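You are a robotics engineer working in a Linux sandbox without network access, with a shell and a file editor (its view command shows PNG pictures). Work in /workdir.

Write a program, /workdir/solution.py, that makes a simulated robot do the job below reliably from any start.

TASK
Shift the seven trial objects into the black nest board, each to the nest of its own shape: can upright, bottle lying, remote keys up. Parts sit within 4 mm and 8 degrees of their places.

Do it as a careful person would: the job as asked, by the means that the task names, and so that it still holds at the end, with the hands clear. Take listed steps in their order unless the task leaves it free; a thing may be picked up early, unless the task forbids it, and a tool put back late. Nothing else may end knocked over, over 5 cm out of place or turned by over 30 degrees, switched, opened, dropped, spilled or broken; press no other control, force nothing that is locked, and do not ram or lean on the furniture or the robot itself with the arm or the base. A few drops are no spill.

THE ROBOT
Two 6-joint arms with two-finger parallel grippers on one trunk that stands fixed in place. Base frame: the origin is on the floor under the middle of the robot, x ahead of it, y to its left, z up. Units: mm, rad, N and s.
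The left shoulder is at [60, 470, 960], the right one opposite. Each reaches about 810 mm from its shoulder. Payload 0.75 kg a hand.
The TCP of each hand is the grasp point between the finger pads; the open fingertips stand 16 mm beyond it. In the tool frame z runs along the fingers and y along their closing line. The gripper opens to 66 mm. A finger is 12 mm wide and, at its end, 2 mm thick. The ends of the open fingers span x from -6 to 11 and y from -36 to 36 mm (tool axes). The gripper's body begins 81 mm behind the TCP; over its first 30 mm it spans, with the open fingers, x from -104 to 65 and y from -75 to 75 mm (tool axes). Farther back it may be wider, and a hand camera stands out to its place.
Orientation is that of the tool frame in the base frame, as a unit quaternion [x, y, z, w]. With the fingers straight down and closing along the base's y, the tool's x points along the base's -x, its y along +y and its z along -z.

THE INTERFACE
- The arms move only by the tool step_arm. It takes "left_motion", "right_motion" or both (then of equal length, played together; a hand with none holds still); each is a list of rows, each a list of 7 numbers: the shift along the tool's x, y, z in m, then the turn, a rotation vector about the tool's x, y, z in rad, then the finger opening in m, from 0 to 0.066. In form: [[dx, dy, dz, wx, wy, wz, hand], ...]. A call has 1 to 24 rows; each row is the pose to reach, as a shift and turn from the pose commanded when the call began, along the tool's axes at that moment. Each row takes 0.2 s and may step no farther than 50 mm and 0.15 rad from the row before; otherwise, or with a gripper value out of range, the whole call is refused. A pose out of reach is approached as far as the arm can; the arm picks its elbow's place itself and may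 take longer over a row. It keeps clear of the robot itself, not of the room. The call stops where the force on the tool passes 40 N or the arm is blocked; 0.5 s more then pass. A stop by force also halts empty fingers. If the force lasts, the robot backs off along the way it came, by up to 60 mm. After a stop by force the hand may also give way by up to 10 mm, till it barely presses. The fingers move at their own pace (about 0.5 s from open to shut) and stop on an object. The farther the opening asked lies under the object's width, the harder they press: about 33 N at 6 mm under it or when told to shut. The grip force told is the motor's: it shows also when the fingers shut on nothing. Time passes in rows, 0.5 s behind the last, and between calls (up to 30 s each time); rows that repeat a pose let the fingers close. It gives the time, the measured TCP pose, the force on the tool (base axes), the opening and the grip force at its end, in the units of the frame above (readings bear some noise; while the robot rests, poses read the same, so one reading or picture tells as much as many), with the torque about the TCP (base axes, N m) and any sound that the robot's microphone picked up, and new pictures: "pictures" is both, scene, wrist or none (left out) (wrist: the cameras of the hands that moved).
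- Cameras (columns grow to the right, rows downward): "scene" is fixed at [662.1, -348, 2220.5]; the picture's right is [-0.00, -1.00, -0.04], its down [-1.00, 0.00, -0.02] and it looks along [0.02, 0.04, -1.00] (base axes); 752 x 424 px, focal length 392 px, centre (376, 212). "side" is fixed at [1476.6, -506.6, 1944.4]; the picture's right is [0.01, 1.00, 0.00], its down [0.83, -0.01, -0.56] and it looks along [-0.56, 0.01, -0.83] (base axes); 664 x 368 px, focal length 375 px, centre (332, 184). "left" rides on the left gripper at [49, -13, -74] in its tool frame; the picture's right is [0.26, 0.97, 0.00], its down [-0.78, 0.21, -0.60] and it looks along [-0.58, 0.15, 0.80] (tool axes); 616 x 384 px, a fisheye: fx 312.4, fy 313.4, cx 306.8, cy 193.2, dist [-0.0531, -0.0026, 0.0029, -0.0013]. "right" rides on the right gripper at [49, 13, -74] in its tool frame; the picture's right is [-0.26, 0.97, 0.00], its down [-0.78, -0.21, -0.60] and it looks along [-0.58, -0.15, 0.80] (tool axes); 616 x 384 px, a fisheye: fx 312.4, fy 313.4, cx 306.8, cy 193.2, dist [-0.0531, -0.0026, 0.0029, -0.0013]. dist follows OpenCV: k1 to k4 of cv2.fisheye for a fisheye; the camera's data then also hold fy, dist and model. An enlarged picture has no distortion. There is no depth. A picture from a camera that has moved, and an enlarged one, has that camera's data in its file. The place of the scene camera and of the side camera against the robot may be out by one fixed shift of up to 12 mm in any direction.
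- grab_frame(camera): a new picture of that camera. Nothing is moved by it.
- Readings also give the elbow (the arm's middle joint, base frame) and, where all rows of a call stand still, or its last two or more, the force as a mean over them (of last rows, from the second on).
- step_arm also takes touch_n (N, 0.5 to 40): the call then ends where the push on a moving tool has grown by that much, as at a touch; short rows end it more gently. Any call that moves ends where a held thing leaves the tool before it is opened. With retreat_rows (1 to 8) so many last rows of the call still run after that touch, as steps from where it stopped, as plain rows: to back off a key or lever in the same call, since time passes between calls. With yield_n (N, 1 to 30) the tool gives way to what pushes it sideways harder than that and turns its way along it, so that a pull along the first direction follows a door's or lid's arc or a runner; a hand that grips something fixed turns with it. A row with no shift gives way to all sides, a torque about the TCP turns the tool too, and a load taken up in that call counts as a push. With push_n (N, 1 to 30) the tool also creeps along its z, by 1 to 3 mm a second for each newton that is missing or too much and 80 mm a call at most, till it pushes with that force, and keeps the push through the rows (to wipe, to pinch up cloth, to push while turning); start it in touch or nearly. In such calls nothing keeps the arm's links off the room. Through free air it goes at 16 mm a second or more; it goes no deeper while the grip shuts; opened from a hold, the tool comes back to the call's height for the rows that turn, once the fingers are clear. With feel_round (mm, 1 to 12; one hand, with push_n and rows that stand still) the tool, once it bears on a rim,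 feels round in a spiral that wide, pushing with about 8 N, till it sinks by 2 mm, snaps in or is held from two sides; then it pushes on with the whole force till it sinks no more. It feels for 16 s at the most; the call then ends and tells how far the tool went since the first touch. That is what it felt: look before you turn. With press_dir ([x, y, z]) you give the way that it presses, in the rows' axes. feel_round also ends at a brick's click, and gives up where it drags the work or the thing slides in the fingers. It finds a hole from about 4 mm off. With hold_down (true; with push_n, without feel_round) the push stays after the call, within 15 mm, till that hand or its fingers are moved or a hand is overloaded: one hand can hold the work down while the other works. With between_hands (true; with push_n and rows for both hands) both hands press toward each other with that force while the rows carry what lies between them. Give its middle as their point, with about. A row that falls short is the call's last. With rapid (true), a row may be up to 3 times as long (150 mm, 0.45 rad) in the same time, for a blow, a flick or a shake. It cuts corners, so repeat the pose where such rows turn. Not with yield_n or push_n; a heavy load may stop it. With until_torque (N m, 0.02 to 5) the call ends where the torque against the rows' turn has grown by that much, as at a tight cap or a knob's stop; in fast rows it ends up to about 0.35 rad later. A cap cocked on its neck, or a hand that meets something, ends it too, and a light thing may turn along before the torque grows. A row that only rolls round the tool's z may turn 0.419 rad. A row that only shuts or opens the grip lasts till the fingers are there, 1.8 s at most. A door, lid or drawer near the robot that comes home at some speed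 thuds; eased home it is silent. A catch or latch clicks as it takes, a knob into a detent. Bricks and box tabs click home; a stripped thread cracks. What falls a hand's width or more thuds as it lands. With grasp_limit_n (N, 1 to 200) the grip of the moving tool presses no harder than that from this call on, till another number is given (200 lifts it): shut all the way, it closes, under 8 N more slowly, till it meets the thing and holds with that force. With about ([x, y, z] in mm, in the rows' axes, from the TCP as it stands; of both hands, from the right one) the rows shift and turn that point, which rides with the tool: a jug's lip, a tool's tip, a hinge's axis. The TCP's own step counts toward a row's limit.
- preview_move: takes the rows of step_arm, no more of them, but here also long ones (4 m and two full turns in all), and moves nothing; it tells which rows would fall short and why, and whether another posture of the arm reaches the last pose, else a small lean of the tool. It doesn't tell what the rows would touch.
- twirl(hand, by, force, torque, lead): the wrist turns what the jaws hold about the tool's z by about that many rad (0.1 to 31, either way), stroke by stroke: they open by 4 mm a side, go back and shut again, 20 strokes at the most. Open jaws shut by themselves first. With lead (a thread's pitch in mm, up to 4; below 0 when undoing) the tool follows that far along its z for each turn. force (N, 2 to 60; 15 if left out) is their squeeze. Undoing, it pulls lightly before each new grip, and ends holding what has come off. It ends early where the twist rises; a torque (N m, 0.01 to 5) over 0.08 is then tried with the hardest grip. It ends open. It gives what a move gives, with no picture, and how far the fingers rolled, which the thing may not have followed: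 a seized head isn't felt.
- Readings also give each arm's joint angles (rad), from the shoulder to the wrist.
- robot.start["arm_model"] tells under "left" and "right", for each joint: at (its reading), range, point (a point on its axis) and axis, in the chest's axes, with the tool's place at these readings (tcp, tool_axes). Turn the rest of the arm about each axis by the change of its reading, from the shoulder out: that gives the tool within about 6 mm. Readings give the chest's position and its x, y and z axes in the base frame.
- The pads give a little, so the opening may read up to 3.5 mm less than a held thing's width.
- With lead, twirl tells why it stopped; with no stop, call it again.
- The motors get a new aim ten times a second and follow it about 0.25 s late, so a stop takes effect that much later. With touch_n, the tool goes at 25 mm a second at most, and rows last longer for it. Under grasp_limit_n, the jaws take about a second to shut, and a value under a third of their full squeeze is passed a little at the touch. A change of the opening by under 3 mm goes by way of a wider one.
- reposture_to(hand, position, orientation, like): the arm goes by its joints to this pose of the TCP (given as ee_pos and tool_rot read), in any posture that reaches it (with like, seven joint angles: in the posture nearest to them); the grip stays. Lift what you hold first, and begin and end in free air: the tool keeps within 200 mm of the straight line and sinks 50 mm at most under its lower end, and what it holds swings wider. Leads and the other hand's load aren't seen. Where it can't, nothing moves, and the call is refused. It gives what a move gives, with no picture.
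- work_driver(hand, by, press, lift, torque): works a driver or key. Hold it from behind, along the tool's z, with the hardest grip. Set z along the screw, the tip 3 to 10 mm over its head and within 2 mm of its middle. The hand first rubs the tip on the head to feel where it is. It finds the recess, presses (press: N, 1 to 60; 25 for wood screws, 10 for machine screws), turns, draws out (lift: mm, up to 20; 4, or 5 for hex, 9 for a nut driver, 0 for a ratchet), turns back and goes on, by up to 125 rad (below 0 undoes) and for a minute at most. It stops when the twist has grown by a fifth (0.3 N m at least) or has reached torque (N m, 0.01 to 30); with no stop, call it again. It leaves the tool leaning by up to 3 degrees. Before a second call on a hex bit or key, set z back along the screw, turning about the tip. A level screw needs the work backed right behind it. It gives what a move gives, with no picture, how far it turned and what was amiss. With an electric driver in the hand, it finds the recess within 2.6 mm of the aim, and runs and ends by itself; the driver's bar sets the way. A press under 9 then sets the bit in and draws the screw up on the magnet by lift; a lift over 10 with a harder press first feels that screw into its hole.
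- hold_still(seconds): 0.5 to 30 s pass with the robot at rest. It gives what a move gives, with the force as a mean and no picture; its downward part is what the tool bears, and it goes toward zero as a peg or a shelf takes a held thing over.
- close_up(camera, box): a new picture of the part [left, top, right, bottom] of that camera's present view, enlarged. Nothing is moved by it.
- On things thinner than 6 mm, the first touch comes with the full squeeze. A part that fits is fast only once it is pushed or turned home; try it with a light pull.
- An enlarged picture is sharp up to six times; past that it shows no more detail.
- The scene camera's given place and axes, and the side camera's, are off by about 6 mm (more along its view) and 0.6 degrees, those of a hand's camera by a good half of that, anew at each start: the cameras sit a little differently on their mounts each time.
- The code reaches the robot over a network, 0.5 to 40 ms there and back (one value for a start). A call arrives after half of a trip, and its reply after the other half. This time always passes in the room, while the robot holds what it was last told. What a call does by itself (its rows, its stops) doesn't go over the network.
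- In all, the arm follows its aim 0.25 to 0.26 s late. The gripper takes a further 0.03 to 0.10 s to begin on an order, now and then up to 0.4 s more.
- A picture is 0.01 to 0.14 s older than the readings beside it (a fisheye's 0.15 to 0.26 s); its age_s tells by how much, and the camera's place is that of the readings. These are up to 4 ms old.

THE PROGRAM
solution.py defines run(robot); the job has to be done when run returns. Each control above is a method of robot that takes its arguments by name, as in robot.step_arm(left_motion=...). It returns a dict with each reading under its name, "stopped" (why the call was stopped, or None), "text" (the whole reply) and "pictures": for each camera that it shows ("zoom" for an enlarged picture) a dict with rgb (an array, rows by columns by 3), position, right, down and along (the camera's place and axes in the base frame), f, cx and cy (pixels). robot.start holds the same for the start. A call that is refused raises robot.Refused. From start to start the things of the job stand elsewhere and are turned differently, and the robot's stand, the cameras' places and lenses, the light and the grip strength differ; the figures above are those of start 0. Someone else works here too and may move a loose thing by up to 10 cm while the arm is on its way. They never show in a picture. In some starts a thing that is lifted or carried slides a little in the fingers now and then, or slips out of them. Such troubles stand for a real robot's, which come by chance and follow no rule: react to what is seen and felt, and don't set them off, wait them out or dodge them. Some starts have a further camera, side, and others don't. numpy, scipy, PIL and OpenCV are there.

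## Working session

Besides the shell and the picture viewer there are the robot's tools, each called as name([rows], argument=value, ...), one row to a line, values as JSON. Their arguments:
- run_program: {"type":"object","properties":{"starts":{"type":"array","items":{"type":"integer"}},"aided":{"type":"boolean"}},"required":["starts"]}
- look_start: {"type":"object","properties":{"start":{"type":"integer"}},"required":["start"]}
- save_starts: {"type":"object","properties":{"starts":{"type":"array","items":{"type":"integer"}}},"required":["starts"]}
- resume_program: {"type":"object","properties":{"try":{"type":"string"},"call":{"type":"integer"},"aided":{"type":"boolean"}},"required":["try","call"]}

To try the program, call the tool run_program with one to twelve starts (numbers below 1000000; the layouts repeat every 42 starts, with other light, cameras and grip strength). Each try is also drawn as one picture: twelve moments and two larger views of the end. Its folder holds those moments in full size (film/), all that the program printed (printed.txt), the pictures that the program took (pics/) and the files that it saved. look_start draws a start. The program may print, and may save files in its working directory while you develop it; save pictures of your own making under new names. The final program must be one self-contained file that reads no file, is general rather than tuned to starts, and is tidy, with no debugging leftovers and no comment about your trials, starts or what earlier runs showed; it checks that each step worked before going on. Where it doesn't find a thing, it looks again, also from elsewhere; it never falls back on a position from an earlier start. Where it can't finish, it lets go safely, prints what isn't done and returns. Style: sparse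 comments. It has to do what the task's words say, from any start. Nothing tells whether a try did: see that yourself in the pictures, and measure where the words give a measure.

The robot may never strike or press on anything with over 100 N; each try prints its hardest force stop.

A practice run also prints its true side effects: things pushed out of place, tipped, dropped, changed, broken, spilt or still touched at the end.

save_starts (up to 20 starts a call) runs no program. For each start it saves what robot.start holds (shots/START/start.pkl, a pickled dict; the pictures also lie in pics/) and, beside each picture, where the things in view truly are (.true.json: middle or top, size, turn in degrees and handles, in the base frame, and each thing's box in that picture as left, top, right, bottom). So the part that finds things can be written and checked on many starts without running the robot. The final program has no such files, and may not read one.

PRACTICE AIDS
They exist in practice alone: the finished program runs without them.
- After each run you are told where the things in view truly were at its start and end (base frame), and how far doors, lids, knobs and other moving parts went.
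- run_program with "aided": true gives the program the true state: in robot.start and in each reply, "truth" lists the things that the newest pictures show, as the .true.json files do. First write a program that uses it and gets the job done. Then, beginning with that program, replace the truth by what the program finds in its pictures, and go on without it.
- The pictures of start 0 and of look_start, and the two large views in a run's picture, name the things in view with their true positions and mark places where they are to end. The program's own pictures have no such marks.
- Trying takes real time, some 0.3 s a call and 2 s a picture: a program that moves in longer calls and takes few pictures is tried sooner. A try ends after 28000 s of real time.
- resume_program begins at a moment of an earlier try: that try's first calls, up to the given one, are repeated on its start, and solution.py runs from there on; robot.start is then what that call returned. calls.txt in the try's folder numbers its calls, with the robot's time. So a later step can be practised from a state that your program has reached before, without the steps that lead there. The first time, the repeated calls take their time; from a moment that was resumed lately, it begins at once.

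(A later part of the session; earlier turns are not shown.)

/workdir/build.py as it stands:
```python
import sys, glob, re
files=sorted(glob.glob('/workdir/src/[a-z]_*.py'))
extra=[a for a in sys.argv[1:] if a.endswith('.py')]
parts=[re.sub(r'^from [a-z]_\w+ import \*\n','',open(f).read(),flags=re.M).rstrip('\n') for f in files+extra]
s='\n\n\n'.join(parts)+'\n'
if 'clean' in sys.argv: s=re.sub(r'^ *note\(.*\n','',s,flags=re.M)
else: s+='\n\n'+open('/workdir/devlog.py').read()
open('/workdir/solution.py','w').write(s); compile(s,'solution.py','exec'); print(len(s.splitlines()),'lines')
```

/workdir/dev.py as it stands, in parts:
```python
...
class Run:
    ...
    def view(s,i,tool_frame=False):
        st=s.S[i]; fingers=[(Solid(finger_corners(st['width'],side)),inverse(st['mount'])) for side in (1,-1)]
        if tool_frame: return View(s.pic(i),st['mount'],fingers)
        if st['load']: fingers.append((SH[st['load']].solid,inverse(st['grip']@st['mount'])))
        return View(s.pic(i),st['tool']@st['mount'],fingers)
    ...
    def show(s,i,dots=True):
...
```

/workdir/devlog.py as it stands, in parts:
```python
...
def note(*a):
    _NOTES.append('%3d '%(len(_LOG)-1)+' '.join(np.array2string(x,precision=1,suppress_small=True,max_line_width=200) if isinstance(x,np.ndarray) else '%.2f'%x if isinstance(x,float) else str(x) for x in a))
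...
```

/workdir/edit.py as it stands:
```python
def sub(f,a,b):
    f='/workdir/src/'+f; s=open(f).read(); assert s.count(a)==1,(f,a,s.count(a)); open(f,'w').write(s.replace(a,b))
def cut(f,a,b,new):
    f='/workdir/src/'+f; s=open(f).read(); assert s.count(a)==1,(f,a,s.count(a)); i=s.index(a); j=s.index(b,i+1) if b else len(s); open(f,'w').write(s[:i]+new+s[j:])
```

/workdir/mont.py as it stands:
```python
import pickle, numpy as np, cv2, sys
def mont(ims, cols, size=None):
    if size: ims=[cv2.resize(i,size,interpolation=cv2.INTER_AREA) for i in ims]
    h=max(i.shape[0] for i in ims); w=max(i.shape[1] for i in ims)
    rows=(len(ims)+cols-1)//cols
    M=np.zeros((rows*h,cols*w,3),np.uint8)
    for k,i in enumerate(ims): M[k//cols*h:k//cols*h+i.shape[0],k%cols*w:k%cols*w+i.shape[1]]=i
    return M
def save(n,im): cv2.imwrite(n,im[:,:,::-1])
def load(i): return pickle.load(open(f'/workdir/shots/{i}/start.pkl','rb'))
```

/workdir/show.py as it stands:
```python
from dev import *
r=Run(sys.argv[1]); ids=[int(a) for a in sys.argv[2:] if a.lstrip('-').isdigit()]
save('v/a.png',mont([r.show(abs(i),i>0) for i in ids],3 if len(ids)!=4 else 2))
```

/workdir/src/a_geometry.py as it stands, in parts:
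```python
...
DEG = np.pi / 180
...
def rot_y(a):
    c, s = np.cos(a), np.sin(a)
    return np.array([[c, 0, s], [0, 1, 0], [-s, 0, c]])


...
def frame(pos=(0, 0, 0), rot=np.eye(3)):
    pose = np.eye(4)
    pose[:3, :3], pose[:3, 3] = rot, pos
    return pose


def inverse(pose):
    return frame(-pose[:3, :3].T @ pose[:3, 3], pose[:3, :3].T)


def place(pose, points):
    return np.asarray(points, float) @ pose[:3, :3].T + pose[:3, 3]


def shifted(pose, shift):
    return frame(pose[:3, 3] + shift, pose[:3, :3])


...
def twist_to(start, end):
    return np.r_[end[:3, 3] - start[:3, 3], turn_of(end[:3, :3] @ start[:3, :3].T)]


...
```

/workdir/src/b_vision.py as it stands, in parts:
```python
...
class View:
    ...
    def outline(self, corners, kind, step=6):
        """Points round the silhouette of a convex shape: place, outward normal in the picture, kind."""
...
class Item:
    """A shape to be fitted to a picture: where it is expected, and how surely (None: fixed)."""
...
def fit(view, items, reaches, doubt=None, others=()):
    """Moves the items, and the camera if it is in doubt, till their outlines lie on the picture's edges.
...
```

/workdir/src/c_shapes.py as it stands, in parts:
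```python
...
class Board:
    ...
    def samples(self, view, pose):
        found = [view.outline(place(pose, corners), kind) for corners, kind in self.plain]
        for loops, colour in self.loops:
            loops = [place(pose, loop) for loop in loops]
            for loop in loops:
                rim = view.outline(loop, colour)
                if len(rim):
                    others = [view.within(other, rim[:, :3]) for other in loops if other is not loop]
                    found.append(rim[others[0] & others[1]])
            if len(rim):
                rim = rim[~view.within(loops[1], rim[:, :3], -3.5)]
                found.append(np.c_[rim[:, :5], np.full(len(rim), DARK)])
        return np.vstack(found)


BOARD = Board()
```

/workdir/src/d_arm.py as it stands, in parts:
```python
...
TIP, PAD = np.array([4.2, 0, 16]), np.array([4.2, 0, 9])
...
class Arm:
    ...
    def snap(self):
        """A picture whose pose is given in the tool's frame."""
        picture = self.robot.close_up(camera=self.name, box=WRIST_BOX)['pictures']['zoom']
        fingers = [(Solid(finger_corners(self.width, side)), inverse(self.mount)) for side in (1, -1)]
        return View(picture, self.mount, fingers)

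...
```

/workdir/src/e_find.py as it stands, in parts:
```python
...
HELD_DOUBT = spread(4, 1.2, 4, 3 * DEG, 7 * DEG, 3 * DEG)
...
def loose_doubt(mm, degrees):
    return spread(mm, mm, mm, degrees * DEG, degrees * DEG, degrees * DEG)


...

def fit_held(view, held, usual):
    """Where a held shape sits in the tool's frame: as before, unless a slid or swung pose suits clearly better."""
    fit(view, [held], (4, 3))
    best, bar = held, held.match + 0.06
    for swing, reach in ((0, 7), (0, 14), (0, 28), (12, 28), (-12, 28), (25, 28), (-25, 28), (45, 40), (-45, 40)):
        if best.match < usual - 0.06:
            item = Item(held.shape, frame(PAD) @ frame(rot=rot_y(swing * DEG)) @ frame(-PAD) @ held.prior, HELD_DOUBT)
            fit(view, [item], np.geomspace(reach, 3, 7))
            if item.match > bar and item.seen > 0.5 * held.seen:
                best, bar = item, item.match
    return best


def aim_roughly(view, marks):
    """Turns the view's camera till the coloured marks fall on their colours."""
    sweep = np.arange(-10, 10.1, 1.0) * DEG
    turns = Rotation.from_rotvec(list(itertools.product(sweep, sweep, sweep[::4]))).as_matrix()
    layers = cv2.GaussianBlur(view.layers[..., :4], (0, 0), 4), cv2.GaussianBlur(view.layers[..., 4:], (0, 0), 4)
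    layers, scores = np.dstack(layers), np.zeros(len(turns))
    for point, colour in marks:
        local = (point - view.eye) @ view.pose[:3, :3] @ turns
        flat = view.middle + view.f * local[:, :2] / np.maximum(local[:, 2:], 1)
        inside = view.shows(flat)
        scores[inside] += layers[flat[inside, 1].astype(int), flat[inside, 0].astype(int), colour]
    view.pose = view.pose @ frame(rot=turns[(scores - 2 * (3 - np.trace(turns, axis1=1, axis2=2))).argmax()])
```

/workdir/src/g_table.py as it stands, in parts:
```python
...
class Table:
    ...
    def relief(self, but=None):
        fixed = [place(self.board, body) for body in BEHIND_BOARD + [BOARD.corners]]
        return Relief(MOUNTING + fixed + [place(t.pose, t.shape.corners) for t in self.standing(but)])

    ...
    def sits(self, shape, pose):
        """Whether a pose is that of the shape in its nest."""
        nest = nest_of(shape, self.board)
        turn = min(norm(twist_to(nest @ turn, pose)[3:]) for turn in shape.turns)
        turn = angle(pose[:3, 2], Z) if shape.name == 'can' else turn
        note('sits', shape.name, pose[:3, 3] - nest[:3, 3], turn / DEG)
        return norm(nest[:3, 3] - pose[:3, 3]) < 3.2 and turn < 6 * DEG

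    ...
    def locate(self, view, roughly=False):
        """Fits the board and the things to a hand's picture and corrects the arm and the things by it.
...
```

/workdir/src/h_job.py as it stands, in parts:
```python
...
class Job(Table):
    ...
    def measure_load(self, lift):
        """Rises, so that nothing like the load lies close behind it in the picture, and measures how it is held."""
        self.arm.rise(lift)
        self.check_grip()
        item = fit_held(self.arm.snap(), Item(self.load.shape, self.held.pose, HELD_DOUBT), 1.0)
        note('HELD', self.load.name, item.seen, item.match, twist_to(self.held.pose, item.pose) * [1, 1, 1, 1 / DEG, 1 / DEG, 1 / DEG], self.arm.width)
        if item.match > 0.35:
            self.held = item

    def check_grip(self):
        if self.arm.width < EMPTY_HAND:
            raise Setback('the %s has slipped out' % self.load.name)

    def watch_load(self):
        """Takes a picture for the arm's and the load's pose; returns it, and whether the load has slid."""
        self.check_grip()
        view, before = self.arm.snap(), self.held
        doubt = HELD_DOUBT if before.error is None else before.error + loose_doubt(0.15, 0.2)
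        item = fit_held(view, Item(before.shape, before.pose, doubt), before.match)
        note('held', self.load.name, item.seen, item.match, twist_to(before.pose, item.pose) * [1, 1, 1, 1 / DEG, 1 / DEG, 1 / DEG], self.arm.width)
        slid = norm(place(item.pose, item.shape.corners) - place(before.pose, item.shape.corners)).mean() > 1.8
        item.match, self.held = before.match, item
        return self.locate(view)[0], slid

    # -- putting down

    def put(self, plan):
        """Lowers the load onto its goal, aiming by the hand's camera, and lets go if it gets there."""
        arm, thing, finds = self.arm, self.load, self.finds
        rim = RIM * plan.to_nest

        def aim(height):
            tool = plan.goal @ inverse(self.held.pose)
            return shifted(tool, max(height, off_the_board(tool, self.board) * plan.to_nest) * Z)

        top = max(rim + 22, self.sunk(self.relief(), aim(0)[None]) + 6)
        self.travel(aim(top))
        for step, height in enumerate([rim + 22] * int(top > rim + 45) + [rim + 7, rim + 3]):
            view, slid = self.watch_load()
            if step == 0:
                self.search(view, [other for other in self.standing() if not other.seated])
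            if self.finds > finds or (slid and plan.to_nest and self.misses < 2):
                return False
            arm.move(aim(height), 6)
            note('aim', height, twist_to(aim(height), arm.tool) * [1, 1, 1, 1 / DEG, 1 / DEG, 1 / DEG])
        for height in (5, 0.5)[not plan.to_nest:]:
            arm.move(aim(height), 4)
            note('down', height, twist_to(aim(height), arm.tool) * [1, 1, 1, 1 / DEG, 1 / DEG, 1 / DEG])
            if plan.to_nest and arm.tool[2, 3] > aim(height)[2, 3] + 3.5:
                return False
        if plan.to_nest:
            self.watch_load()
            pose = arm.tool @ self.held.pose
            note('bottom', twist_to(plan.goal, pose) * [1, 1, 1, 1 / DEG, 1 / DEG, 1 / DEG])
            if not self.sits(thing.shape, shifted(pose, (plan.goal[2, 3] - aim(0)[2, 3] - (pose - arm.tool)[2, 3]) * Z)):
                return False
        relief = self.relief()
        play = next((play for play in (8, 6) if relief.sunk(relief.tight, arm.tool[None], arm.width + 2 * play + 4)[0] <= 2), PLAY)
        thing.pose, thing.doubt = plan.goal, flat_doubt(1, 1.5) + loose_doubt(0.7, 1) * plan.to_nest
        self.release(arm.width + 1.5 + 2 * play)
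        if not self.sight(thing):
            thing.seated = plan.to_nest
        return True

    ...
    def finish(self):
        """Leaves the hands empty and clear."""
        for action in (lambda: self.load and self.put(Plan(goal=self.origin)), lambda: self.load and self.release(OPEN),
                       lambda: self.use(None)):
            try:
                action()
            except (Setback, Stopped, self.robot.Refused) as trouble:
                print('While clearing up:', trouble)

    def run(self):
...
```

run_program(starts=[2,5,36], aided=true)

```text
start 2: the program ran to its end; ended at 200 s after 109 calls; force stops 0; side effects: trial three is still touched; picture: runs/013_start2/film.png
truly, at the start (base frame, mm): mini can middle [324.0, 62.0, 794.0], turned -54.0 degrees; mini bottle middle [375.0, 142.0, 768.0], turned 178.0 degrees; mini remote middle [501.0, 139.0, 759.0], turned -172.0 degrees; wooden cube middle [408.0, -20.0, 767.0], turned 88.0 degrees; three-sided prism middle [452.0, 40.0, 768.0], turned -121.0 degrees; six-sided prism middle [341.0, -20.0, 771.0], turned -109.0 degrees; oval block middle [541.0, -18.0, 765.0], turned 146.0 degrees; wooden peg middle [543.0, -120.0, 793.0], turned -90.0 degrees; peg board middle [545.0, -180.0, 764.0], turned -88.0 degrees; wooden peg middle [610.0, -178.0, 785.0], turned -90.0 degrees; turntable run button middle [638.0, -55.0, 790.0], slid to -0.0 (shut 0.0, open 2.0); wooden peg middle [617.0, -238.0, 785.0], turned -90.0 degrees
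truly, at the end (base frame, mm): mini can middle [337.0, -337.0, 800.0], turned -87.0 degrees; mini bottle middle [375.0, 142.0, 768.0], turned 178.0 degrees; mini remote middle [501.0, 139.0, 759.0], turned -172.0 degrees; wooden cube middle [338.0, -273.0, 773.0], turned 1.0 degrees; three-sided prism middle [339.0, -217.0, 822.0], turned -91.0 degrees; six-sided prism middle [339.0, -161.0, 777.0], turned -90.0 degrees; oval block middle [541.0, -18.0, 765.0], turned 146.0 degrees; peg board middle [545.0, -180.0, 764.0], turned -88.0 degrees; wooden peg middle [543.0, -120.0, 793.0], turned -90.0 degrees; wooden peg middle [610.0, -178.0, 785.0], turned -90.0 degrees; wooden peg middle [617.0, -238.0, 785.0], turned -90.0 degrees; tennis ball middle [536.0, -436.0, 787.0], turned -80.0 degrees; small grey tray middle [536.0, -436.0, 761.0], turned -80.0 degrees; turntable run button middle [638.0, -55.0, 790.0], slid to -0.0 (shut 0.0, open 2.0); letter block middle [705.0, -195.0, 767.0], turned -78.0 degrees; letter block middle [740.0, -250.0, 767.0], turned -55.0 degrees
truly, parts that move: turntable run button slides from 0 (shut) to 2 (open) mm: -0 at the start, -0 to -0 on the way, -0 at the end; turntable platter turns from 0 (shut) to 360 (open) degrees: 0 at the start, 0 to 0 on the way, 0 at the end
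CRASH n samples
    return np.vstack(found)
           ~~~~~~~~~^^^^^^^
    return _nx.concatenate(arrs, 0, dtype=dtype, casting=casting)
           ~~~~~~~~~~~~~~~^^^^^^^^^^^^^^^^^^^^^^^^^^^^^^^^^^^^^^^
ValueError: need at least one array to concatenate

start 5: the program ran to its end; ended at 183 s after 99 calls; force stops 0; side effects: none; picture: runs/013_start5/film.png
truly, at the start (base frame, mm): mini can middle [359.0, 68.0, 794.0], turned -59.0 degrees; mini bottle middle [403.0, 142.0, 768.0], turned -179.0 degrees; mini remote middle [557.0, 76.0, 759.0], turned 115.0 degrees; wooden cube middle [529.0, -24.0, 767.0], turned -39.0 degrees; three-sided prism middle [460.0, 50.0, 768.0], turned -51.0 degrees; six-sided prism middle [393.0, -41.0, 771.0], turned 119.0 degrees; oval block middle [600.0, -33.0, 765.0], turned 29.0 degrees; wooden peg middle [593.0, -120.0, 793.0], turned -90.0 degrees; peg board middle [595.0, -180.0, 764.0], turned -88.0 degrees; wooden peg middle [660.0, -178.0, 785.0], turned -90.0 degrees; wooden peg middle [667.0, -238.0, 785.0], turned -90.0 degrees; turntable run button middle [688.0, -55.0, 790.0], slid to -0.0 (shut 0.0, open 2.0)
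truly, at the end (base frame, mm): mini can middle [386.0, -335.0, 800.0], turned 98.0 degrees; mini bottle middle [403.0, 142.0, 768.0], turned -179.0 degrees; mini remote middle [557.0, 76.0, 759.0], turned 115.0 degrees; wooden cube middle [529.0, -24.0, 767.0], turned -39.0 degrees; three-sided prism middle [378.0, -222.0, 774.0], turned 150.0 degrees; six-sided prism middle [387.0, -159.0, 777.0], turned 150.0 degrees; oval block middle [600.0, -33.0, 765.0], turned 29.0 degrees; wooden peg middle [593.0, -120.0, 793.0], turned -90.0 degrees; turntable run button middle [688.0, -55.0, 790.0], slid to -0.0 (shut 0.0, open 2.0); peg board middle [595.0, -180.0, 764.0], turned -88.0 degrees; wooden peg middle [660.0, -178.0, 785.0], turned -90.0 degrees; wooden peg middle [667.0, -238.0, 785.0], turned -90.0 degrees; letter block middle [755.0, -195.0, 767.0], turned -78.0 degrees; turntable platter middle [830.0, 25.0, 796.0], turned to 0.0 degrees (shut 0.0, open 360.0); scan turntable middle [828.0, 25.0, 901.0], turned -90.0 degrees; letter block middle [820.0, -185.0, 767.0], turned -110.0 degrees
truly, parts that move: turntable run button slides from 0 (shut) to 2 (open) mm: -0 at the start, -0 to -0 on the way, -0 at the end; turntable platter turns from 0 (shut) to 360 (open) degrees: 0 at the start, 0 to 0 on the way, 0 at the end
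CRASH n samples
    return np.vstack(found)
           ~~~~~~~~~^^^^^^^
    return _nx.concatenate(arrs, 0, dtype=dtype, casting=casting)
           ~~~~~~~~~~~~~~~^^^^^^^^^^^^^^^^^^^^^^^^^^^^^^^^^^^^^^^
ValueError: need at least one array to concatenate

start 36: the program ran to its end; ended at 116 s after 63 calls; force stops 0; side effects: none; picture: runs/013_start36/film.png
truly, at the start (base frame, mm): mini can middle [415.0, -76.0, 794.0], turned -126.0 degrees; mini bottle middle [420.0, 85.0, 768.0], turned -173.0 degrees; mini remote middle [545.0, 100.0, 759.0], turned -136.0 degrees; wooden cube middle [455.0, 10.0, 767.0], turned -44.0 degrees; three-sided prism middle [492.0, -81.0, 768.0], turned 5.0 degrees; six-sided prism middle [344.0, 15.0, 771.0], turned -93.0 degrees; oval block middle [309.0, -99.0, 765.0], turned 37.0 degrees; wooden peg middle [593.0, -170.0, 793.0], turned -90.0 degrees; peg board middle [595.0, -230.0, 764.0], turned -88.0 degrees; wooden peg middle [660.0, -228.0, 785.0], turned -90.0 degrees; wooden peg middle [667.0, -288.0, 785.0], turned -90.0 degrees; tennis ball middle [651.0, -401.0, 787.0], turned -70.0 degrees; small grey tray middle [651.0, -401.0, 761.0], turned -70.0 degrees; turntable run button middle [688.0, -105.0, 790.0], slid to -0.0 (shut 0.0, open 2.0); letter block middle [755.0, -245.0, 767.0], turned -78.0 degrees
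truly, at the end (base frame, mm): mini can middle [388.0, -386.0, 800.0], turned -163.0 degrees; mini bottle middle [420.0, 85.0, 768.0], turned -173.0 degrees; mini remote middle [545.0, 100.0, 759.0], turned -136.0 degrees; wooden cube middle [455.0, 10.0, 767.0], turned -44.0 degrees; three-sided prism middle [492.0, -81.0, 768.0], turned 5.0 degrees; six-sided prism middle [388.0, -211.0, 777.0], turned -30.0 degrees; oval block middle [309.0, -99.0, 765.0], turned 37.0 degrees; wooden peg middle [593.0, -170.0, 793.0], turned -90.0 degrees; peg board middle [595.0, -230.0, 764.0], turned -88.0 degrees; turntable run button middle [688.0, -105.0, 790.0], slid to -0.0 (shut 0.0, open 2.0); wooden peg middle [660.0, -228.0, 785.0], turned -90.0 degrees; wooden peg middle [667.0, -288.0, 785.0], turned -90.0 degrees; letter block middle [755.0, -245.0, 767.0], turned -78.0 degrees; turntable platter middle [830.0, -25.0, 796.0], turned to 0.0 degrees (shut 0.0, open 360.0); scan turntable middle [827.0, -25.0, 901.0], turned -90.0 degrees; tennis ball middle [651.0, -401.0, 787.0], turned -70.0 degrees
truly, parts that move: turntable run button slides from 0 (shut) to 2 (open) mm: -0 at the start, -0 to -0 on the way, -0 at the end; turntable platter turns from 0 (shut) to 360 (open) degrees: 0 at the start, 0 to 0 on the way, 0 at the end
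CRASH n samples
    return np.vstack(found)
           ~~~~~~~~~^^^^^^^
    return _nx.concatenate(arrs, 0, dtype=dtype, casting=casting)
           ~~~~~~~~~~~~~~~^^^^^^^^^^^^^^^^^^^^^^^^^^^^^^^^^^^^^^^
ValueError: need at least one array to concatenate
```

```bash
cd /workdir; python3 - <<'E'
from edit import *
sub('c_shapes.py',"found = [view.outline(place(pose, corners), kind) for corners, kind in self.plain]","found = [np.zeros((0, 6))] + [view.outline(place(pose, corners), kind) for corners, kind in self.plain]")
sub('h_job.py',"""            except (Setback, Stopped, self.robot.Refused) as trouble:
                note('TROUBLE', trouble)
""","""            except Exception as trouble:
                note('TROUBLE', trouble if isinstance(trouble, (Setback, Stopped)) else traceback.format_exc())
""")
sub('h_job.py',"except (Setback, Stopped, self.robot.Refused) as trouble:","except Exception as trouble:")
E
cat > n.sh <<'E'
#!/bin/bash
# n.sh run [pattern]
tr -s ' ' < $(ls -d runs/$1* | head -1)/notes.txt | sed 's/\[ /[/g; s/-sided prism//; s/ block//; s/-0\. /0 /g; s/\. / /g; s/\.\]/]/g' | grep -E "${2:-.}" | cut -c1-${3:-130}
E
chmod +x n.sh; ./n.sh 013_start2 | grep -v 'located\|^  File\|^ [a-zA-Z~]' | head -75 | tail -68
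```

```text
 4 found oval 1.00 [159.2 202.4 14.9] [0 0 1] True
 4 missing []
 4 PLAN can right 0.39 True [-12 0]
 6 mount right 122 0.97 [1.7 4.1 1.3 0.1 0.1 -0.2]
 9 sits can [-13 399.1 -6 ] 0.06
 11 sits can [-13 399.2 -5.9] 0.11
 13 grasp [0.8 1.1 0.5 0.4 -0.5 0.3]
 14 width 48.90 49.29
 16 HELD can 234 0.65 [0.4 -0.1 -0.6 0 0.5 0.3] 48.90
 20 held can 234 0.63 [1.1 0 3.1 0 0 0.1] 48.60
 20 MISS
 22 HELD can 232 0.70 [-0.1 0.1 0.1 0.1 -0.2 0 ] 48.60
 25 held can 232 0.72 [0.1 0 0 -0.1 0.1 -0.2] 48.60
 26 aim 17.00 [0.9 -1.6 -0.9 0 0 0 ]
 27 held can 232 0.72 [0 0.1 -0.1 0 0 0.1] 48.60
 28 aim 13.00 [0.4 0.5 -0.3 0 -0.3 0.3]
 29 down 5 [-0.3 -1.6 -1.2 -0.2 0 -0.1]
 30 down 0.50 [-0.5 -0.3 0.9 0.1 0.1 0.2]
 31 held can 232 0.77 [0 0 0 0 0 -0] 48.60
 31 bottom [-1.6 -0.7 0.9 0.1 0.1 0.3]
 31 sits can [-1.6 -0.7 0.9] 0.14
 34 sits can [-0.8 -0.7 -0.6] 0.30
 35 PLAN six right 0.00 True [0 0]
 38 sits six [3.3 139.7 -6.1] 17.83
 40 sits six [3.4 139.8 -6.2] 17.97
 42 grasp [-0.9 -0.1 -0.2 -0.3 0.2 0.1]
 43 width 33.60 34.64
 45 HELD six 68 0.91 [-1.5 -0.1 -0.7 0.4 -1.1 0 ] 33.60
 49 held six 71 0.76 [0 -0.1 0 -0.4 0.4 0.2] 33.60
 50 aim 17.00 [0.2 1.5 1.2 0 0 0.1]
 51 held six 71 0.80 [0 0 0 -0.2 0.1 0.1] 33.60
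 52 aim 13.00 [0.2 -0.4 -1 0 0 -0.3]
 53 down 5 [1.1 -0.1 0.4 0 -0.2 -0.1]
 54 down 0.50 [0.9 0.1 1.5 0.1 -0.2 0 ]
 55 held six 71 0.89 [0.1 0 0 -0.2 0.1 -0.1] 33.60
 55 bottom [0.6 -0.4 1.3 0.1 0 0.1]
 55 sits six [0.6 -0.4 1.3] 0.10
 58 sits six [0.5 -1 -0.2] 0.21
 59 PLAN cube right 0.23 True [6 -0.1]
 62 sits cube [71.2 252 -5.9] 1.85
 64 sits cube [71.3 252 -6 ] 1.93
 66 grasp [0.3 -0.4 0.2 -0.3 0 -0.2]
 67 width 32.80 34.00
 69 HELD cube 62 0.97 [-0.3 0 -0.2 0.2 -0.9 -0.1] 32.80
 73 held cube 64 1.00 [0 0 -0.2 0 0.3 0.2] 32.80
 74 aim 17.00 [0.3 -0.9 0.6 0 0 0.5]
 75 held cube 64 0.94 [0 -0.1 0 0.1 0.1 0 ] 32.80
 76 aim 13.00 [0.1 0.3 -0.7 0 -0.1 -0.3]
 77 down 5 [0.3 0.7 -0.3 0.1 -0.1 -0.1]
 78 down 0.50 [-0.8 0.8 -0.1 0 0.1 0.1]
 79 held cube 64 1.00 [1.1 0.8 -0.9 -0.7 1.8 -0.4] 32.80
 79 bottom [-1 0.1 2.6 -1.8 0.9 0.5]
 79 sits cube [-1 0.1 0.3] 2.10
 82 sits cube [-0.4 -0.8 0 ] 0.87
 83 PLAN three right 1.60 True [-24 0.1]
 86 sits three [116 259 -6.4] 30.67
 88 sits three [116.1 258.8 -6.6] 30.62
 90 grasp [-0.7 -0.2 -0.5 0 -0.1 0.1]
 91 width 34.10 35.33
 93 HELD three 65 0.95 [-0.8 -0.3 -0.5 -0.1 -0.8 0.3] 34.10
 97 held three 66 0.97 [0.1 0.1 0 -0.1 0.5 -0.1] 34.10
 98 aim 17.00 [-0.4 0 -1.1 -0.4 0.2 0.3]
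 99 held three 66 0.92 [0.1 0 -0.1 0.1 0 0 ] 34.10
100 aim 13.00 [0.7 0.1 -0.7 0 0 0 ]
101 down 5 [0.2 -1 -1.1 -0.1 0.2 -0.2]
102 down 0.50 [0.4 1 -1.1 0.1 -0.4 0.2]
103 held three 62 0.95 [-3 -0.1 3.2 0.1 0.2 0.3] 34.10
103 bottom [-0.2 5.4 -2.3 -0.1 -0.3 -0.1]
```

```bash
cd /workdir; ./n.sh 013_start2 '^10[3-9] '; for s in 5 36; do echo; ./n.sh 013_start$s 'PLAN|HELD|MISS|TROUBLE|found|not loc|bottom|down 0' | tail -n +8; done; python3 show.py 013_start2 101 103 105 2>&1 | tail -1; python3 show.py 013_start2 99 103 105
```

```text
103 held three 62 0.95 [-3 -0.1 3.2 0.1 0.2 0.3] 34.10
103 located right False [-0.7 0.5 0 0 0 0 ] boa 18/1.00 bot 65/0.98 cub 129/0.99 six 54/0.96
103 bottom [-0.2 5.4 -2.3 -0.1 -0.3 -0.1]
103 sits three [-0.2 5.4 -2.3] 0.32
103 MISS
105 HELD three 65 1.00 [2.7 0.3 -3 -0.4 2.2 -0.9] 34.10
109 held three 65 0.97 [0 0 -0.1 -0.1 0 0 ] 34.10
109 located right False [0.6 -0.6 0.2 0 0 -0.1] boa 142/0.94 bot 61/0.92 rem 35/0.69 cub 93/1.00

 4 PLAN can right 0.86 True [18 -0]
 17 HELD can 165 0.81 [1 -0.6 -2.1 0.7 -0.5 0.5] 49.20
 22 MISS
 24 HELD can 169 0.82 [0.2 0.2 0 -0.5 0.3 0.5] 49.10
 32 down 0.50 [-0.4 1.2 0.1 0.2 -0.1 0.1]
 33 bottom [-0.3 1 0.8 0.1 -0.2 0.1]
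 37 PLAN six right 0.01 True [0 -0]
 47 HELD six 79 0.94 [-0.4 -0.3 0.7 0.4 -0.3 0.2] 33.70
 56 down 0.50 [-0.1 0.4 -0.2 0 0 -0.1]
 57 bottom [-0.3 0.8 0.8 -0.1 0.1 0 ]
 61 PLAN three right 1.39 True [24 -0]
 72 HELD three 60 1.00 [0.1 -0.2 0.3 -0.3 -0.2 -0.3] 34.10
 79 MISS
 81 HELD three 55 1.00 [-0.8 -0.5 1.2 -0.4 0.1 -0.4] 34.10
 89 down 0.50 [-0.4 -0.5 -0.1 -0.1 0.2 0 ]
 90 bottom [-1.4 -0.9 0.8 -0.3 -0.2 -0.2]
 94 PLAN cube right 1.64 True [-18 -0.1]
 return np.vstack(found)

 4 PLAN can right 0.00 True [0 0]
 16 HELD can 212 0.72 [-0.5 0.1 -1.1 -0.3 -0.6 1.2] 49.00
 25 down 0.50 [0.5 -0.7 0.1 0.1 -0.1 -0.1]
 26 bottom [0 0.1 0.5 0.1 0 -0.2]
 30 PLAN six right 0.09 True [0 0]
 40 HELD six 74 1.00 [-0.9 -0.1 -0.9 -0.2 -1.4 -0.5] 33.70
 45 MISS
 47 HELD six 73 0.77 [-3.5 -0.1 2.6 -0.8 -4.7 0.3] 33.70
 55 down 0.50 [1.2 0 0.4 0.1 0 0 ]
 56 bottom [0.5 -0.6 -0.2 0 -0.1 -0.1]
 60 PLAN three right 0.18 True [-6 0.2]
 return np.vstack(found)
KeyError: 'zoom'
```

View /workdir/v/a.png

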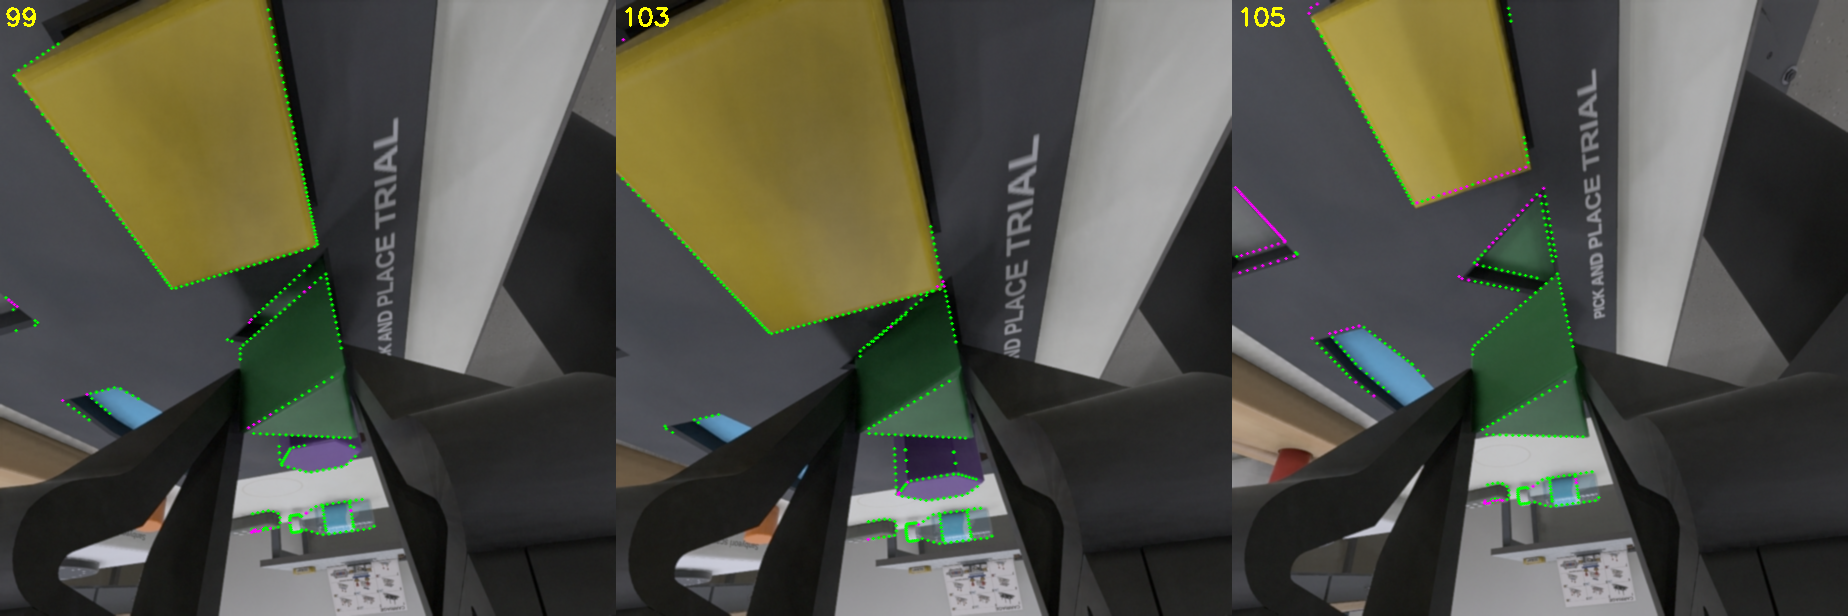

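```bash
cd /workdir; ./n.sh 013_start5 '^ ?(17|22|24|72|77|79|81) (held|HELD)'; ./n.sh 013_start36 '^ ?4[0-9] (held|HELD)'; python3 - <<'E'
from dev import *
a=Run('013_start5'); b=Run('013_start36')
ims=[a.show(i) for i in (72,79,81)]+[b.show(i) for i in (40,45,47)]
save('v/a.png',mont([cv2.resize(m[170:500,110:480],None,fx=1.4,fy=1.4) for m in ims],3))
E
```

```text
 17 HELD can 165 0.81 [1 -0.6 -2.1 0.7 -0.5 0.5] 49.20
 22 held can 167 0.80 [-1.2 0.1 5 -0.6 2 0.9] 49.10
 24 HELD can 169 0.82 [0.2 0.2 0 -0.5 0.3 0.5] 49.10
 72 HELD three 60 1.00 [0.1 -0.2 0.3 -0.3 -0.2 -0.3] 34.10
 77 held three 60 1.00 [-0.3 0.1 0 -0.2 -0.7 -0.1] 34.10
 79 held three 56 0.98 [-2.7 0.6 2 0.3 0.8 -0.1] 34.10
 81 HELD three 55 1.00 [-0.8 -0.5 1.2 -0.4 0.1 -0.4] 34.10
 40 HELD six 74 1.00 [-0.9 -0.1 -0.9 -0.2 -1.4 -0.5] 33.70
 43 held six 73 0.71 [-0.3 -0.1 0.3 -0.3 1.1 0.2] 33.70
 45 held six 81 0.72 [3.7 0.2 -3.2 1 4.6 -0.3] 33.70
 47 HELD six 73 0.77 [-3.5 -0.1 2.6 -0.8 -4.7 0.3] 33.70
```

View /workdir/v/a.png

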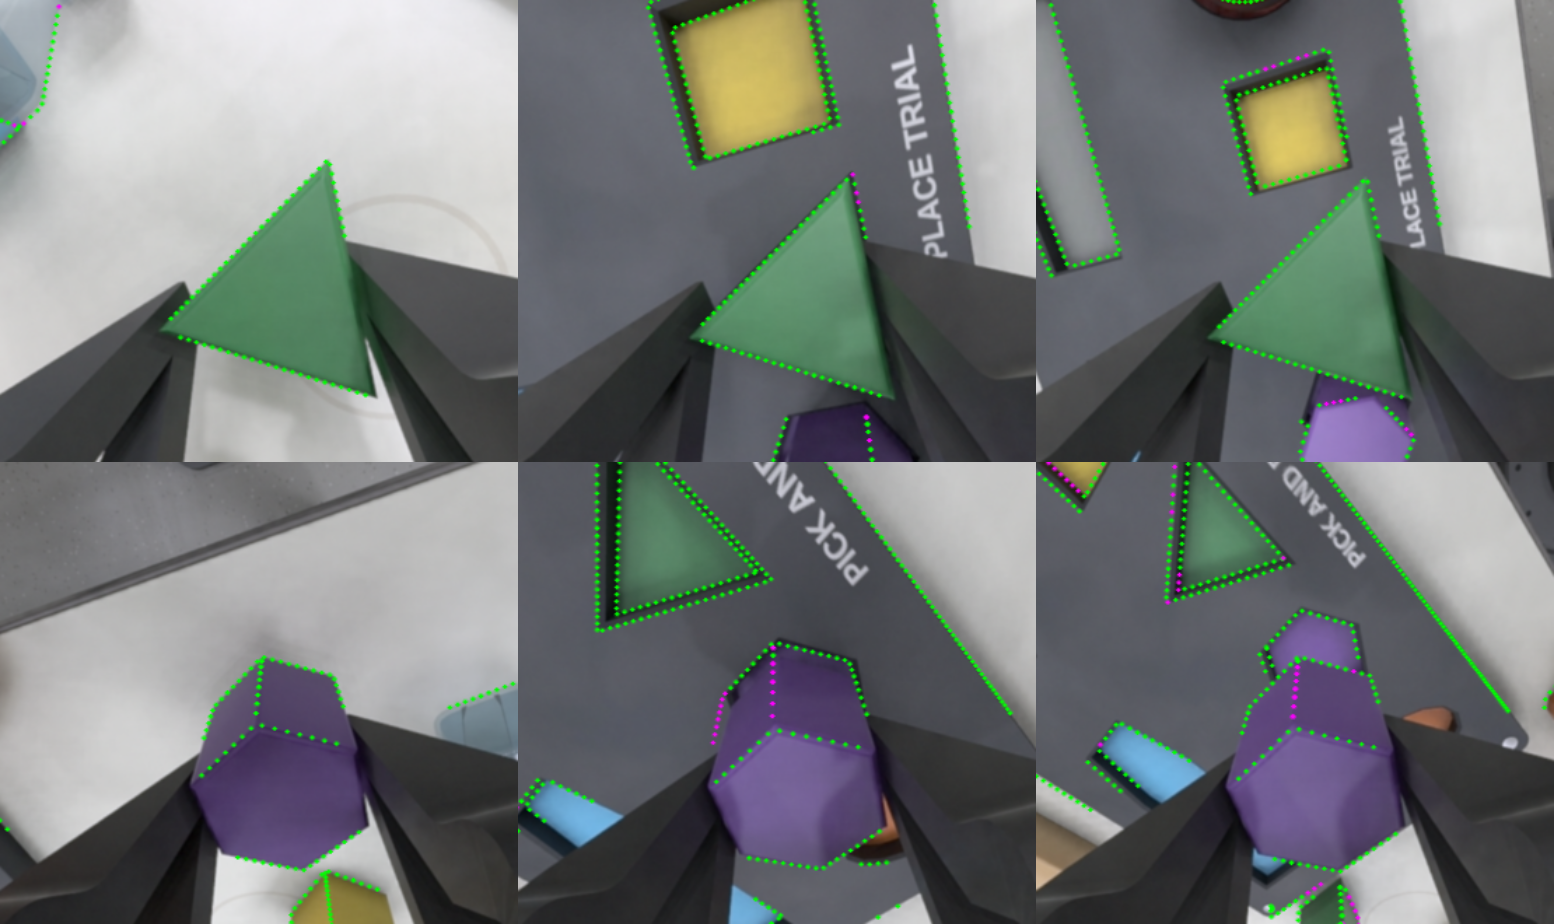

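```bash
cd /workdir; python3 - <<'E'
from edit import *
cut('e_find.py','def fit_held','def aim_roughly','''def fit_held(view, held, usual, down, others=()):
    """Where a held shape sits in the tool's frame: as before, unless a slid or swung pose suits clearly better."""
    fit(view, [held], (4, 3), others=others)
    best, bar = held, max(held.match + 0.06, (usual - 0.12) * (held.match > 0.5 * usual))
    starts = [(shifted(held.prior, slide * down), reach) for slide, reach in ((0, 7), (4, 7), (8, 12), (0, 14), (0, 28))]
    starts += [(frame(PAD, rot_y(swing * DEG)) @ frame(-PAD) @ held.prior, 28) for swing in (12, -12, 25, -25, 45, -45)]
    for start, reach in starts:
        if best.match < usual - 0.06:
            item = Item(held.shape, start, HELD_DOUBT)
            fit(view, [item], np.geomspace(reach, 3, 7), others=others)
            if item.match > bar and item.seen > 0.5 * held.seen:
                best, bar = item, item.match
    return best


''')
sub('h_job.py',"Item(self.load.shape, self.held.pose, HELD_DOUBT), 1.0)","Item(shape, self.held.pose, HELD_DOUBT), shape.fair + 0.22, -self.arm.tool[2, :3])")
sub('h_job.py',"""        self.check_grip()
        item = fit_held(self.arm.snap()""","""        self.check_grip()
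        shape = self.load.shape
        item = fit_held(self.arm.snap()""")
cut('h_job.py','    def watch_load','    # -- putting','''    def watch_load(self):
        """Takes a picture for the arm's and the load's pose; returns it, and whether it shows the load well."""
        self.check_grip()
        view, before, tool = self.arm.snap(), self.held, self.arm.tool
        doubt = HELD_DOUBT if before.error is None else before.error + loose_doubt(0.15, 0.2)
        board = [Item(BOARD, inverse(tool) @ self.board)]
        item = fit_held(view, Item(before.shape, before.pose, doubt), before.match, -tool[2, :3], board)
        note('held', self.load.name, item.seen, item.match, twist_to(before.pose, item.pose) * [1, 1, 1, 1 / DEG, 1 / DEG, 1 / DEG], self.arm.width)
        sure = item.match > (0.5 * before.match if item.doubt is doubt else before.match - 0.12)
        if sure or self.misses > 1:
            item.match, self.held = before.match, item
        return self.locate(view)[0], sure or self.misses > 1

''')
sub('h_job.py',"view, slid = self.watch_load()","view, sure = self.watch_load()")
sub('h_job.py',"(slid and plan.to_nest and self.misses < 2)","(plan.to_nest and not sure)")
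cut('h_job.py',"            if plan.to_nest and arm.tool[2, 3] > aim(height)","        relief = self.relief()\n        play",'''            if arm.tool[2, 3] > aim(height)[2, 3] + 3.5:
                break
        if plan.to_nest:
            self.watch_load()
            pose, gap = arm.tool @ self.held.pose, (aim(0) @ self.held.pose - plan.goal)[2, 3]
            sunk = min(pose[2, 3] - plan.goal[2, 3], gap + 2, 5.5)
            note('bottom', twist_to(plan.goal, pose) * [1, 1, 1, 1 / DEG, 1 / DEG, 1 / DEG], gap)
            if not self.sits(thing.shape, shifted(pose, -sunk * Z)):
                return False
''')
sub('h_job.py',"            sunk = min(pose[2, 3]","            drop = min(pose[2, 3]")
sub('h_job.py',"-sunk * Z","-drop * Z")
E
python3 build.py
```

```text
1594 lines
```

run_program(starts=[2,5,36], aided=true)

```text
start 2: the program ran to its end; ended at 448 s after 261 calls; force stops 0; side effects: none; picture: runs/014_start2/film.png
truly, at the start (base frame, mm): mini can middle [324.0, 62.0, 794.0], turned -54.0 degrees; mini bottle middle [375.0, 142.0, 768.0], turned 178.0 degrees; mini remote middle [501.0, 139.0, 759.0], turned -172.0 degrees; wooden cube middle [408.0, -20.0, 767.0], turned 88.0 degrees; three-sided prism middle [452.0, 40.0, 768.0], turned -121.0 degrees; six-sided prism middle [341.0, -20.0, 771.0], turned -109.0 degrees; oval block middle [541.0, -18.0, 765.0], turned 146.0 degrees; wooden peg middle [543.0, -120.0, 793.0], turned -90.0 degrees; peg board middle [545.0, -180.0, 764.0], turned -88.0 degrees; wooden peg middle [610.0, -178.0, 785.0], turned -90.0 degrees; turntable run button middle [638.0, -55.0, 790.0], slid to -0.0 (shut 0.0, open 2.0); wooden peg middle [617.0, -238.0, 785.0], turned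 -90.0 degrees
truly, at the end (base frame, mm): mini can middle [340.0, -336.0, 800.0], turned -89.0 degrees; mini bottle middle [432.0, -144.0, 774.0], turned 96.0 degrees; mini remote middle [431.0, -295.0, 765.0], turned -89.0 degrees; wooden cube middle [337.0, -271.0, 773.0], turned -90.0 degrees; three-sided prism middle [337.0, -216.0, 774.0], turned -90.0 degrees; six-sided prism middle [339.0, -160.0, 777.0], turned -90.0 degrees; oval block middle [338.0, -102.0, 771.0], turned 89.0 degrees; tennis ball middle [536.0, -436.0, 787.0], turned -80.0 degrees; small grey tray middle [536.0, -436.0, 761.0], turned -80.0 degrees
truly, parts that move: turntable run button slides from 0 (shut) to 2 (open) mm: -0 at the start, -0 to -0 on the way, -0 at the end; turntable platter turns from 0 (shut) to 360 (open) degrees: 0 at the start, 0 to 0 on the way, 0 at the end
All seven objects are in their nests.

start 5: the program ran to its end; ended at 537 s after 299 calls; force stops 0; side effects: none; picture: runs/014_start5/film.png
truly, at the start (base frame, mm): mini can middle [359.0, 68.0, 794.0], turned -59.0 degrees; mini bottle middle [403.0, 142.0, 768.0], turned -179.0 degrees; mini remote middle [557.0, 76.0, 759.0], turned 115.0 degrees; wooden cube middle [529.0, -24.0, 767.0], turned -39.0 degrees; three-sided prism middle [460.0, 50.0, 768.0], turned -51.0 degrees; six-sided prism middle [393.0, -41.0, 771.0], turned 119.0 degrees; oval block middle [600.0, -33.0, 765.0], turned 29.0 degrees; wooden peg middle [593.0, -120.0, 793.0], turned -90.0 degrees; peg board middle [595.0, -180.0, 764.0], turned -88.0 degrees; wooden peg middle [660.0, -178.0, 785.0], turned -90.0 degrees; wooden peg middle [667.0, -238.0, 785.0], turned -90.0 degrees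; turntable run button middle [688.0, -55.0, 790.0], slid to -0.0 (shut 0.0, open 2.0)
truly, at the end (base frame, mm): mini can middle [388.0, -335.0, 800.0], turned 54.0 degrees; mini bottle middle [483.0, -144.0, 774.0], turned 96.0 degrees; mini remote middle [481.0, -294.0, 765.0], turned -90.0 degrees; wooden cube middle [389.0, -272.0, 773.0], turned -180.0 degrees; three-sided prism middle [379.0, -222.0, 774.0], turned 150.0 degrees; six-sided prism middle [387.0, -159.0, 777.0], turned 150.0 degrees; oval block middle [388.0, -102.0, 771.0], turned 89.0 degrees
truly, parts that move: turntable run button slides from 0 (shut) to 2 (open) mm: -0 at the start, -0 to -0 on the way, -0 at the end; turntable platter turns from 0 (shut) to 360 (open) degrees: 0 at the start, 0 to 0 on the way, 0 at the end
All seven objects are in their nests.

start 36: the program ran to its end; ended at 439 s after 263 calls; force stops 0; side effects: none; picture: runs/014_start36/film.png
truly, at the start (base frame, mm): mini can middle [415.0, -76.0, 794.0], turned -126.0 degrees; mini bottle middle [420.0, 85.0, 768.0], turned -173.0 degrees; mini remote middle [545.0, 100.0, 759.0], turned -136.0 degrees; wooden cube middle [455.0, 10.0, 767.0], turned -44.0 degrees; three-sided prism middle [492.0, -81.0, 768.0], turned 5.0 degrees; six-sided prism middle [344.0, 15.0, 771.0], turned -93.0 degrees; oval block middle [309.0, -99.0, 765.0], turned 37.0 degrees; wooden peg middle [593.0, -170.0, 793.0], turned -90.0 degrees; peg board middle [595.0, -230.0, 764.0], turned -88.0 degrees; wooden peg middle [660.0, -228.0, 785.0], turned -90.0 degrees; wooden peg middle [667.0, -288.0, 785.0], turned -90.0 degrees; tennis ball middle [651.0, -401.0, 787.0], turned -70.0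 degrees; small grey tray middle [651.0, -401.0, 761.0], turned -70.0 degrees; turntable run button middle [688.0, -105.0, 790.0], slid to -0.0 (shut 0.0, open 2.0); letter block middle [755.0, -245.0, 767.0], turned -78.0 degrees
truly, at the end (base frame, mm): mini can middle [387.0, -387.0, 800.0], turned -161.0 degrees; mini bottle middle [482.0, -194.0, 774.0], turned 96.0 degrees; mini remote middle [481.0, -344.0, 765.0], turned -90.0 degrees; wooden cube middle [389.0, -321.0, 773.0], turned 179.0 degrees; three-sided prism middle [387.0, -266.0, 774.0], turned -91.0 degrees; six-sided prism middle [388.0, -210.0, 777.0], turned -31.0 degrees; oval block middle [387.0, -152.0, 771.0], turned -90.0 degrees
truly, parts that move: turntable run button slides from 0 (shut) to 2 (open) mm: -0 at the start, -0 to -0 on the way, -0 at the end; turntable platter turns from 0 (shut) to 360 (open) degrees: 0 at the start, 0 to 0 on the way, 0 at the end
All seven objects are in their nests.
```

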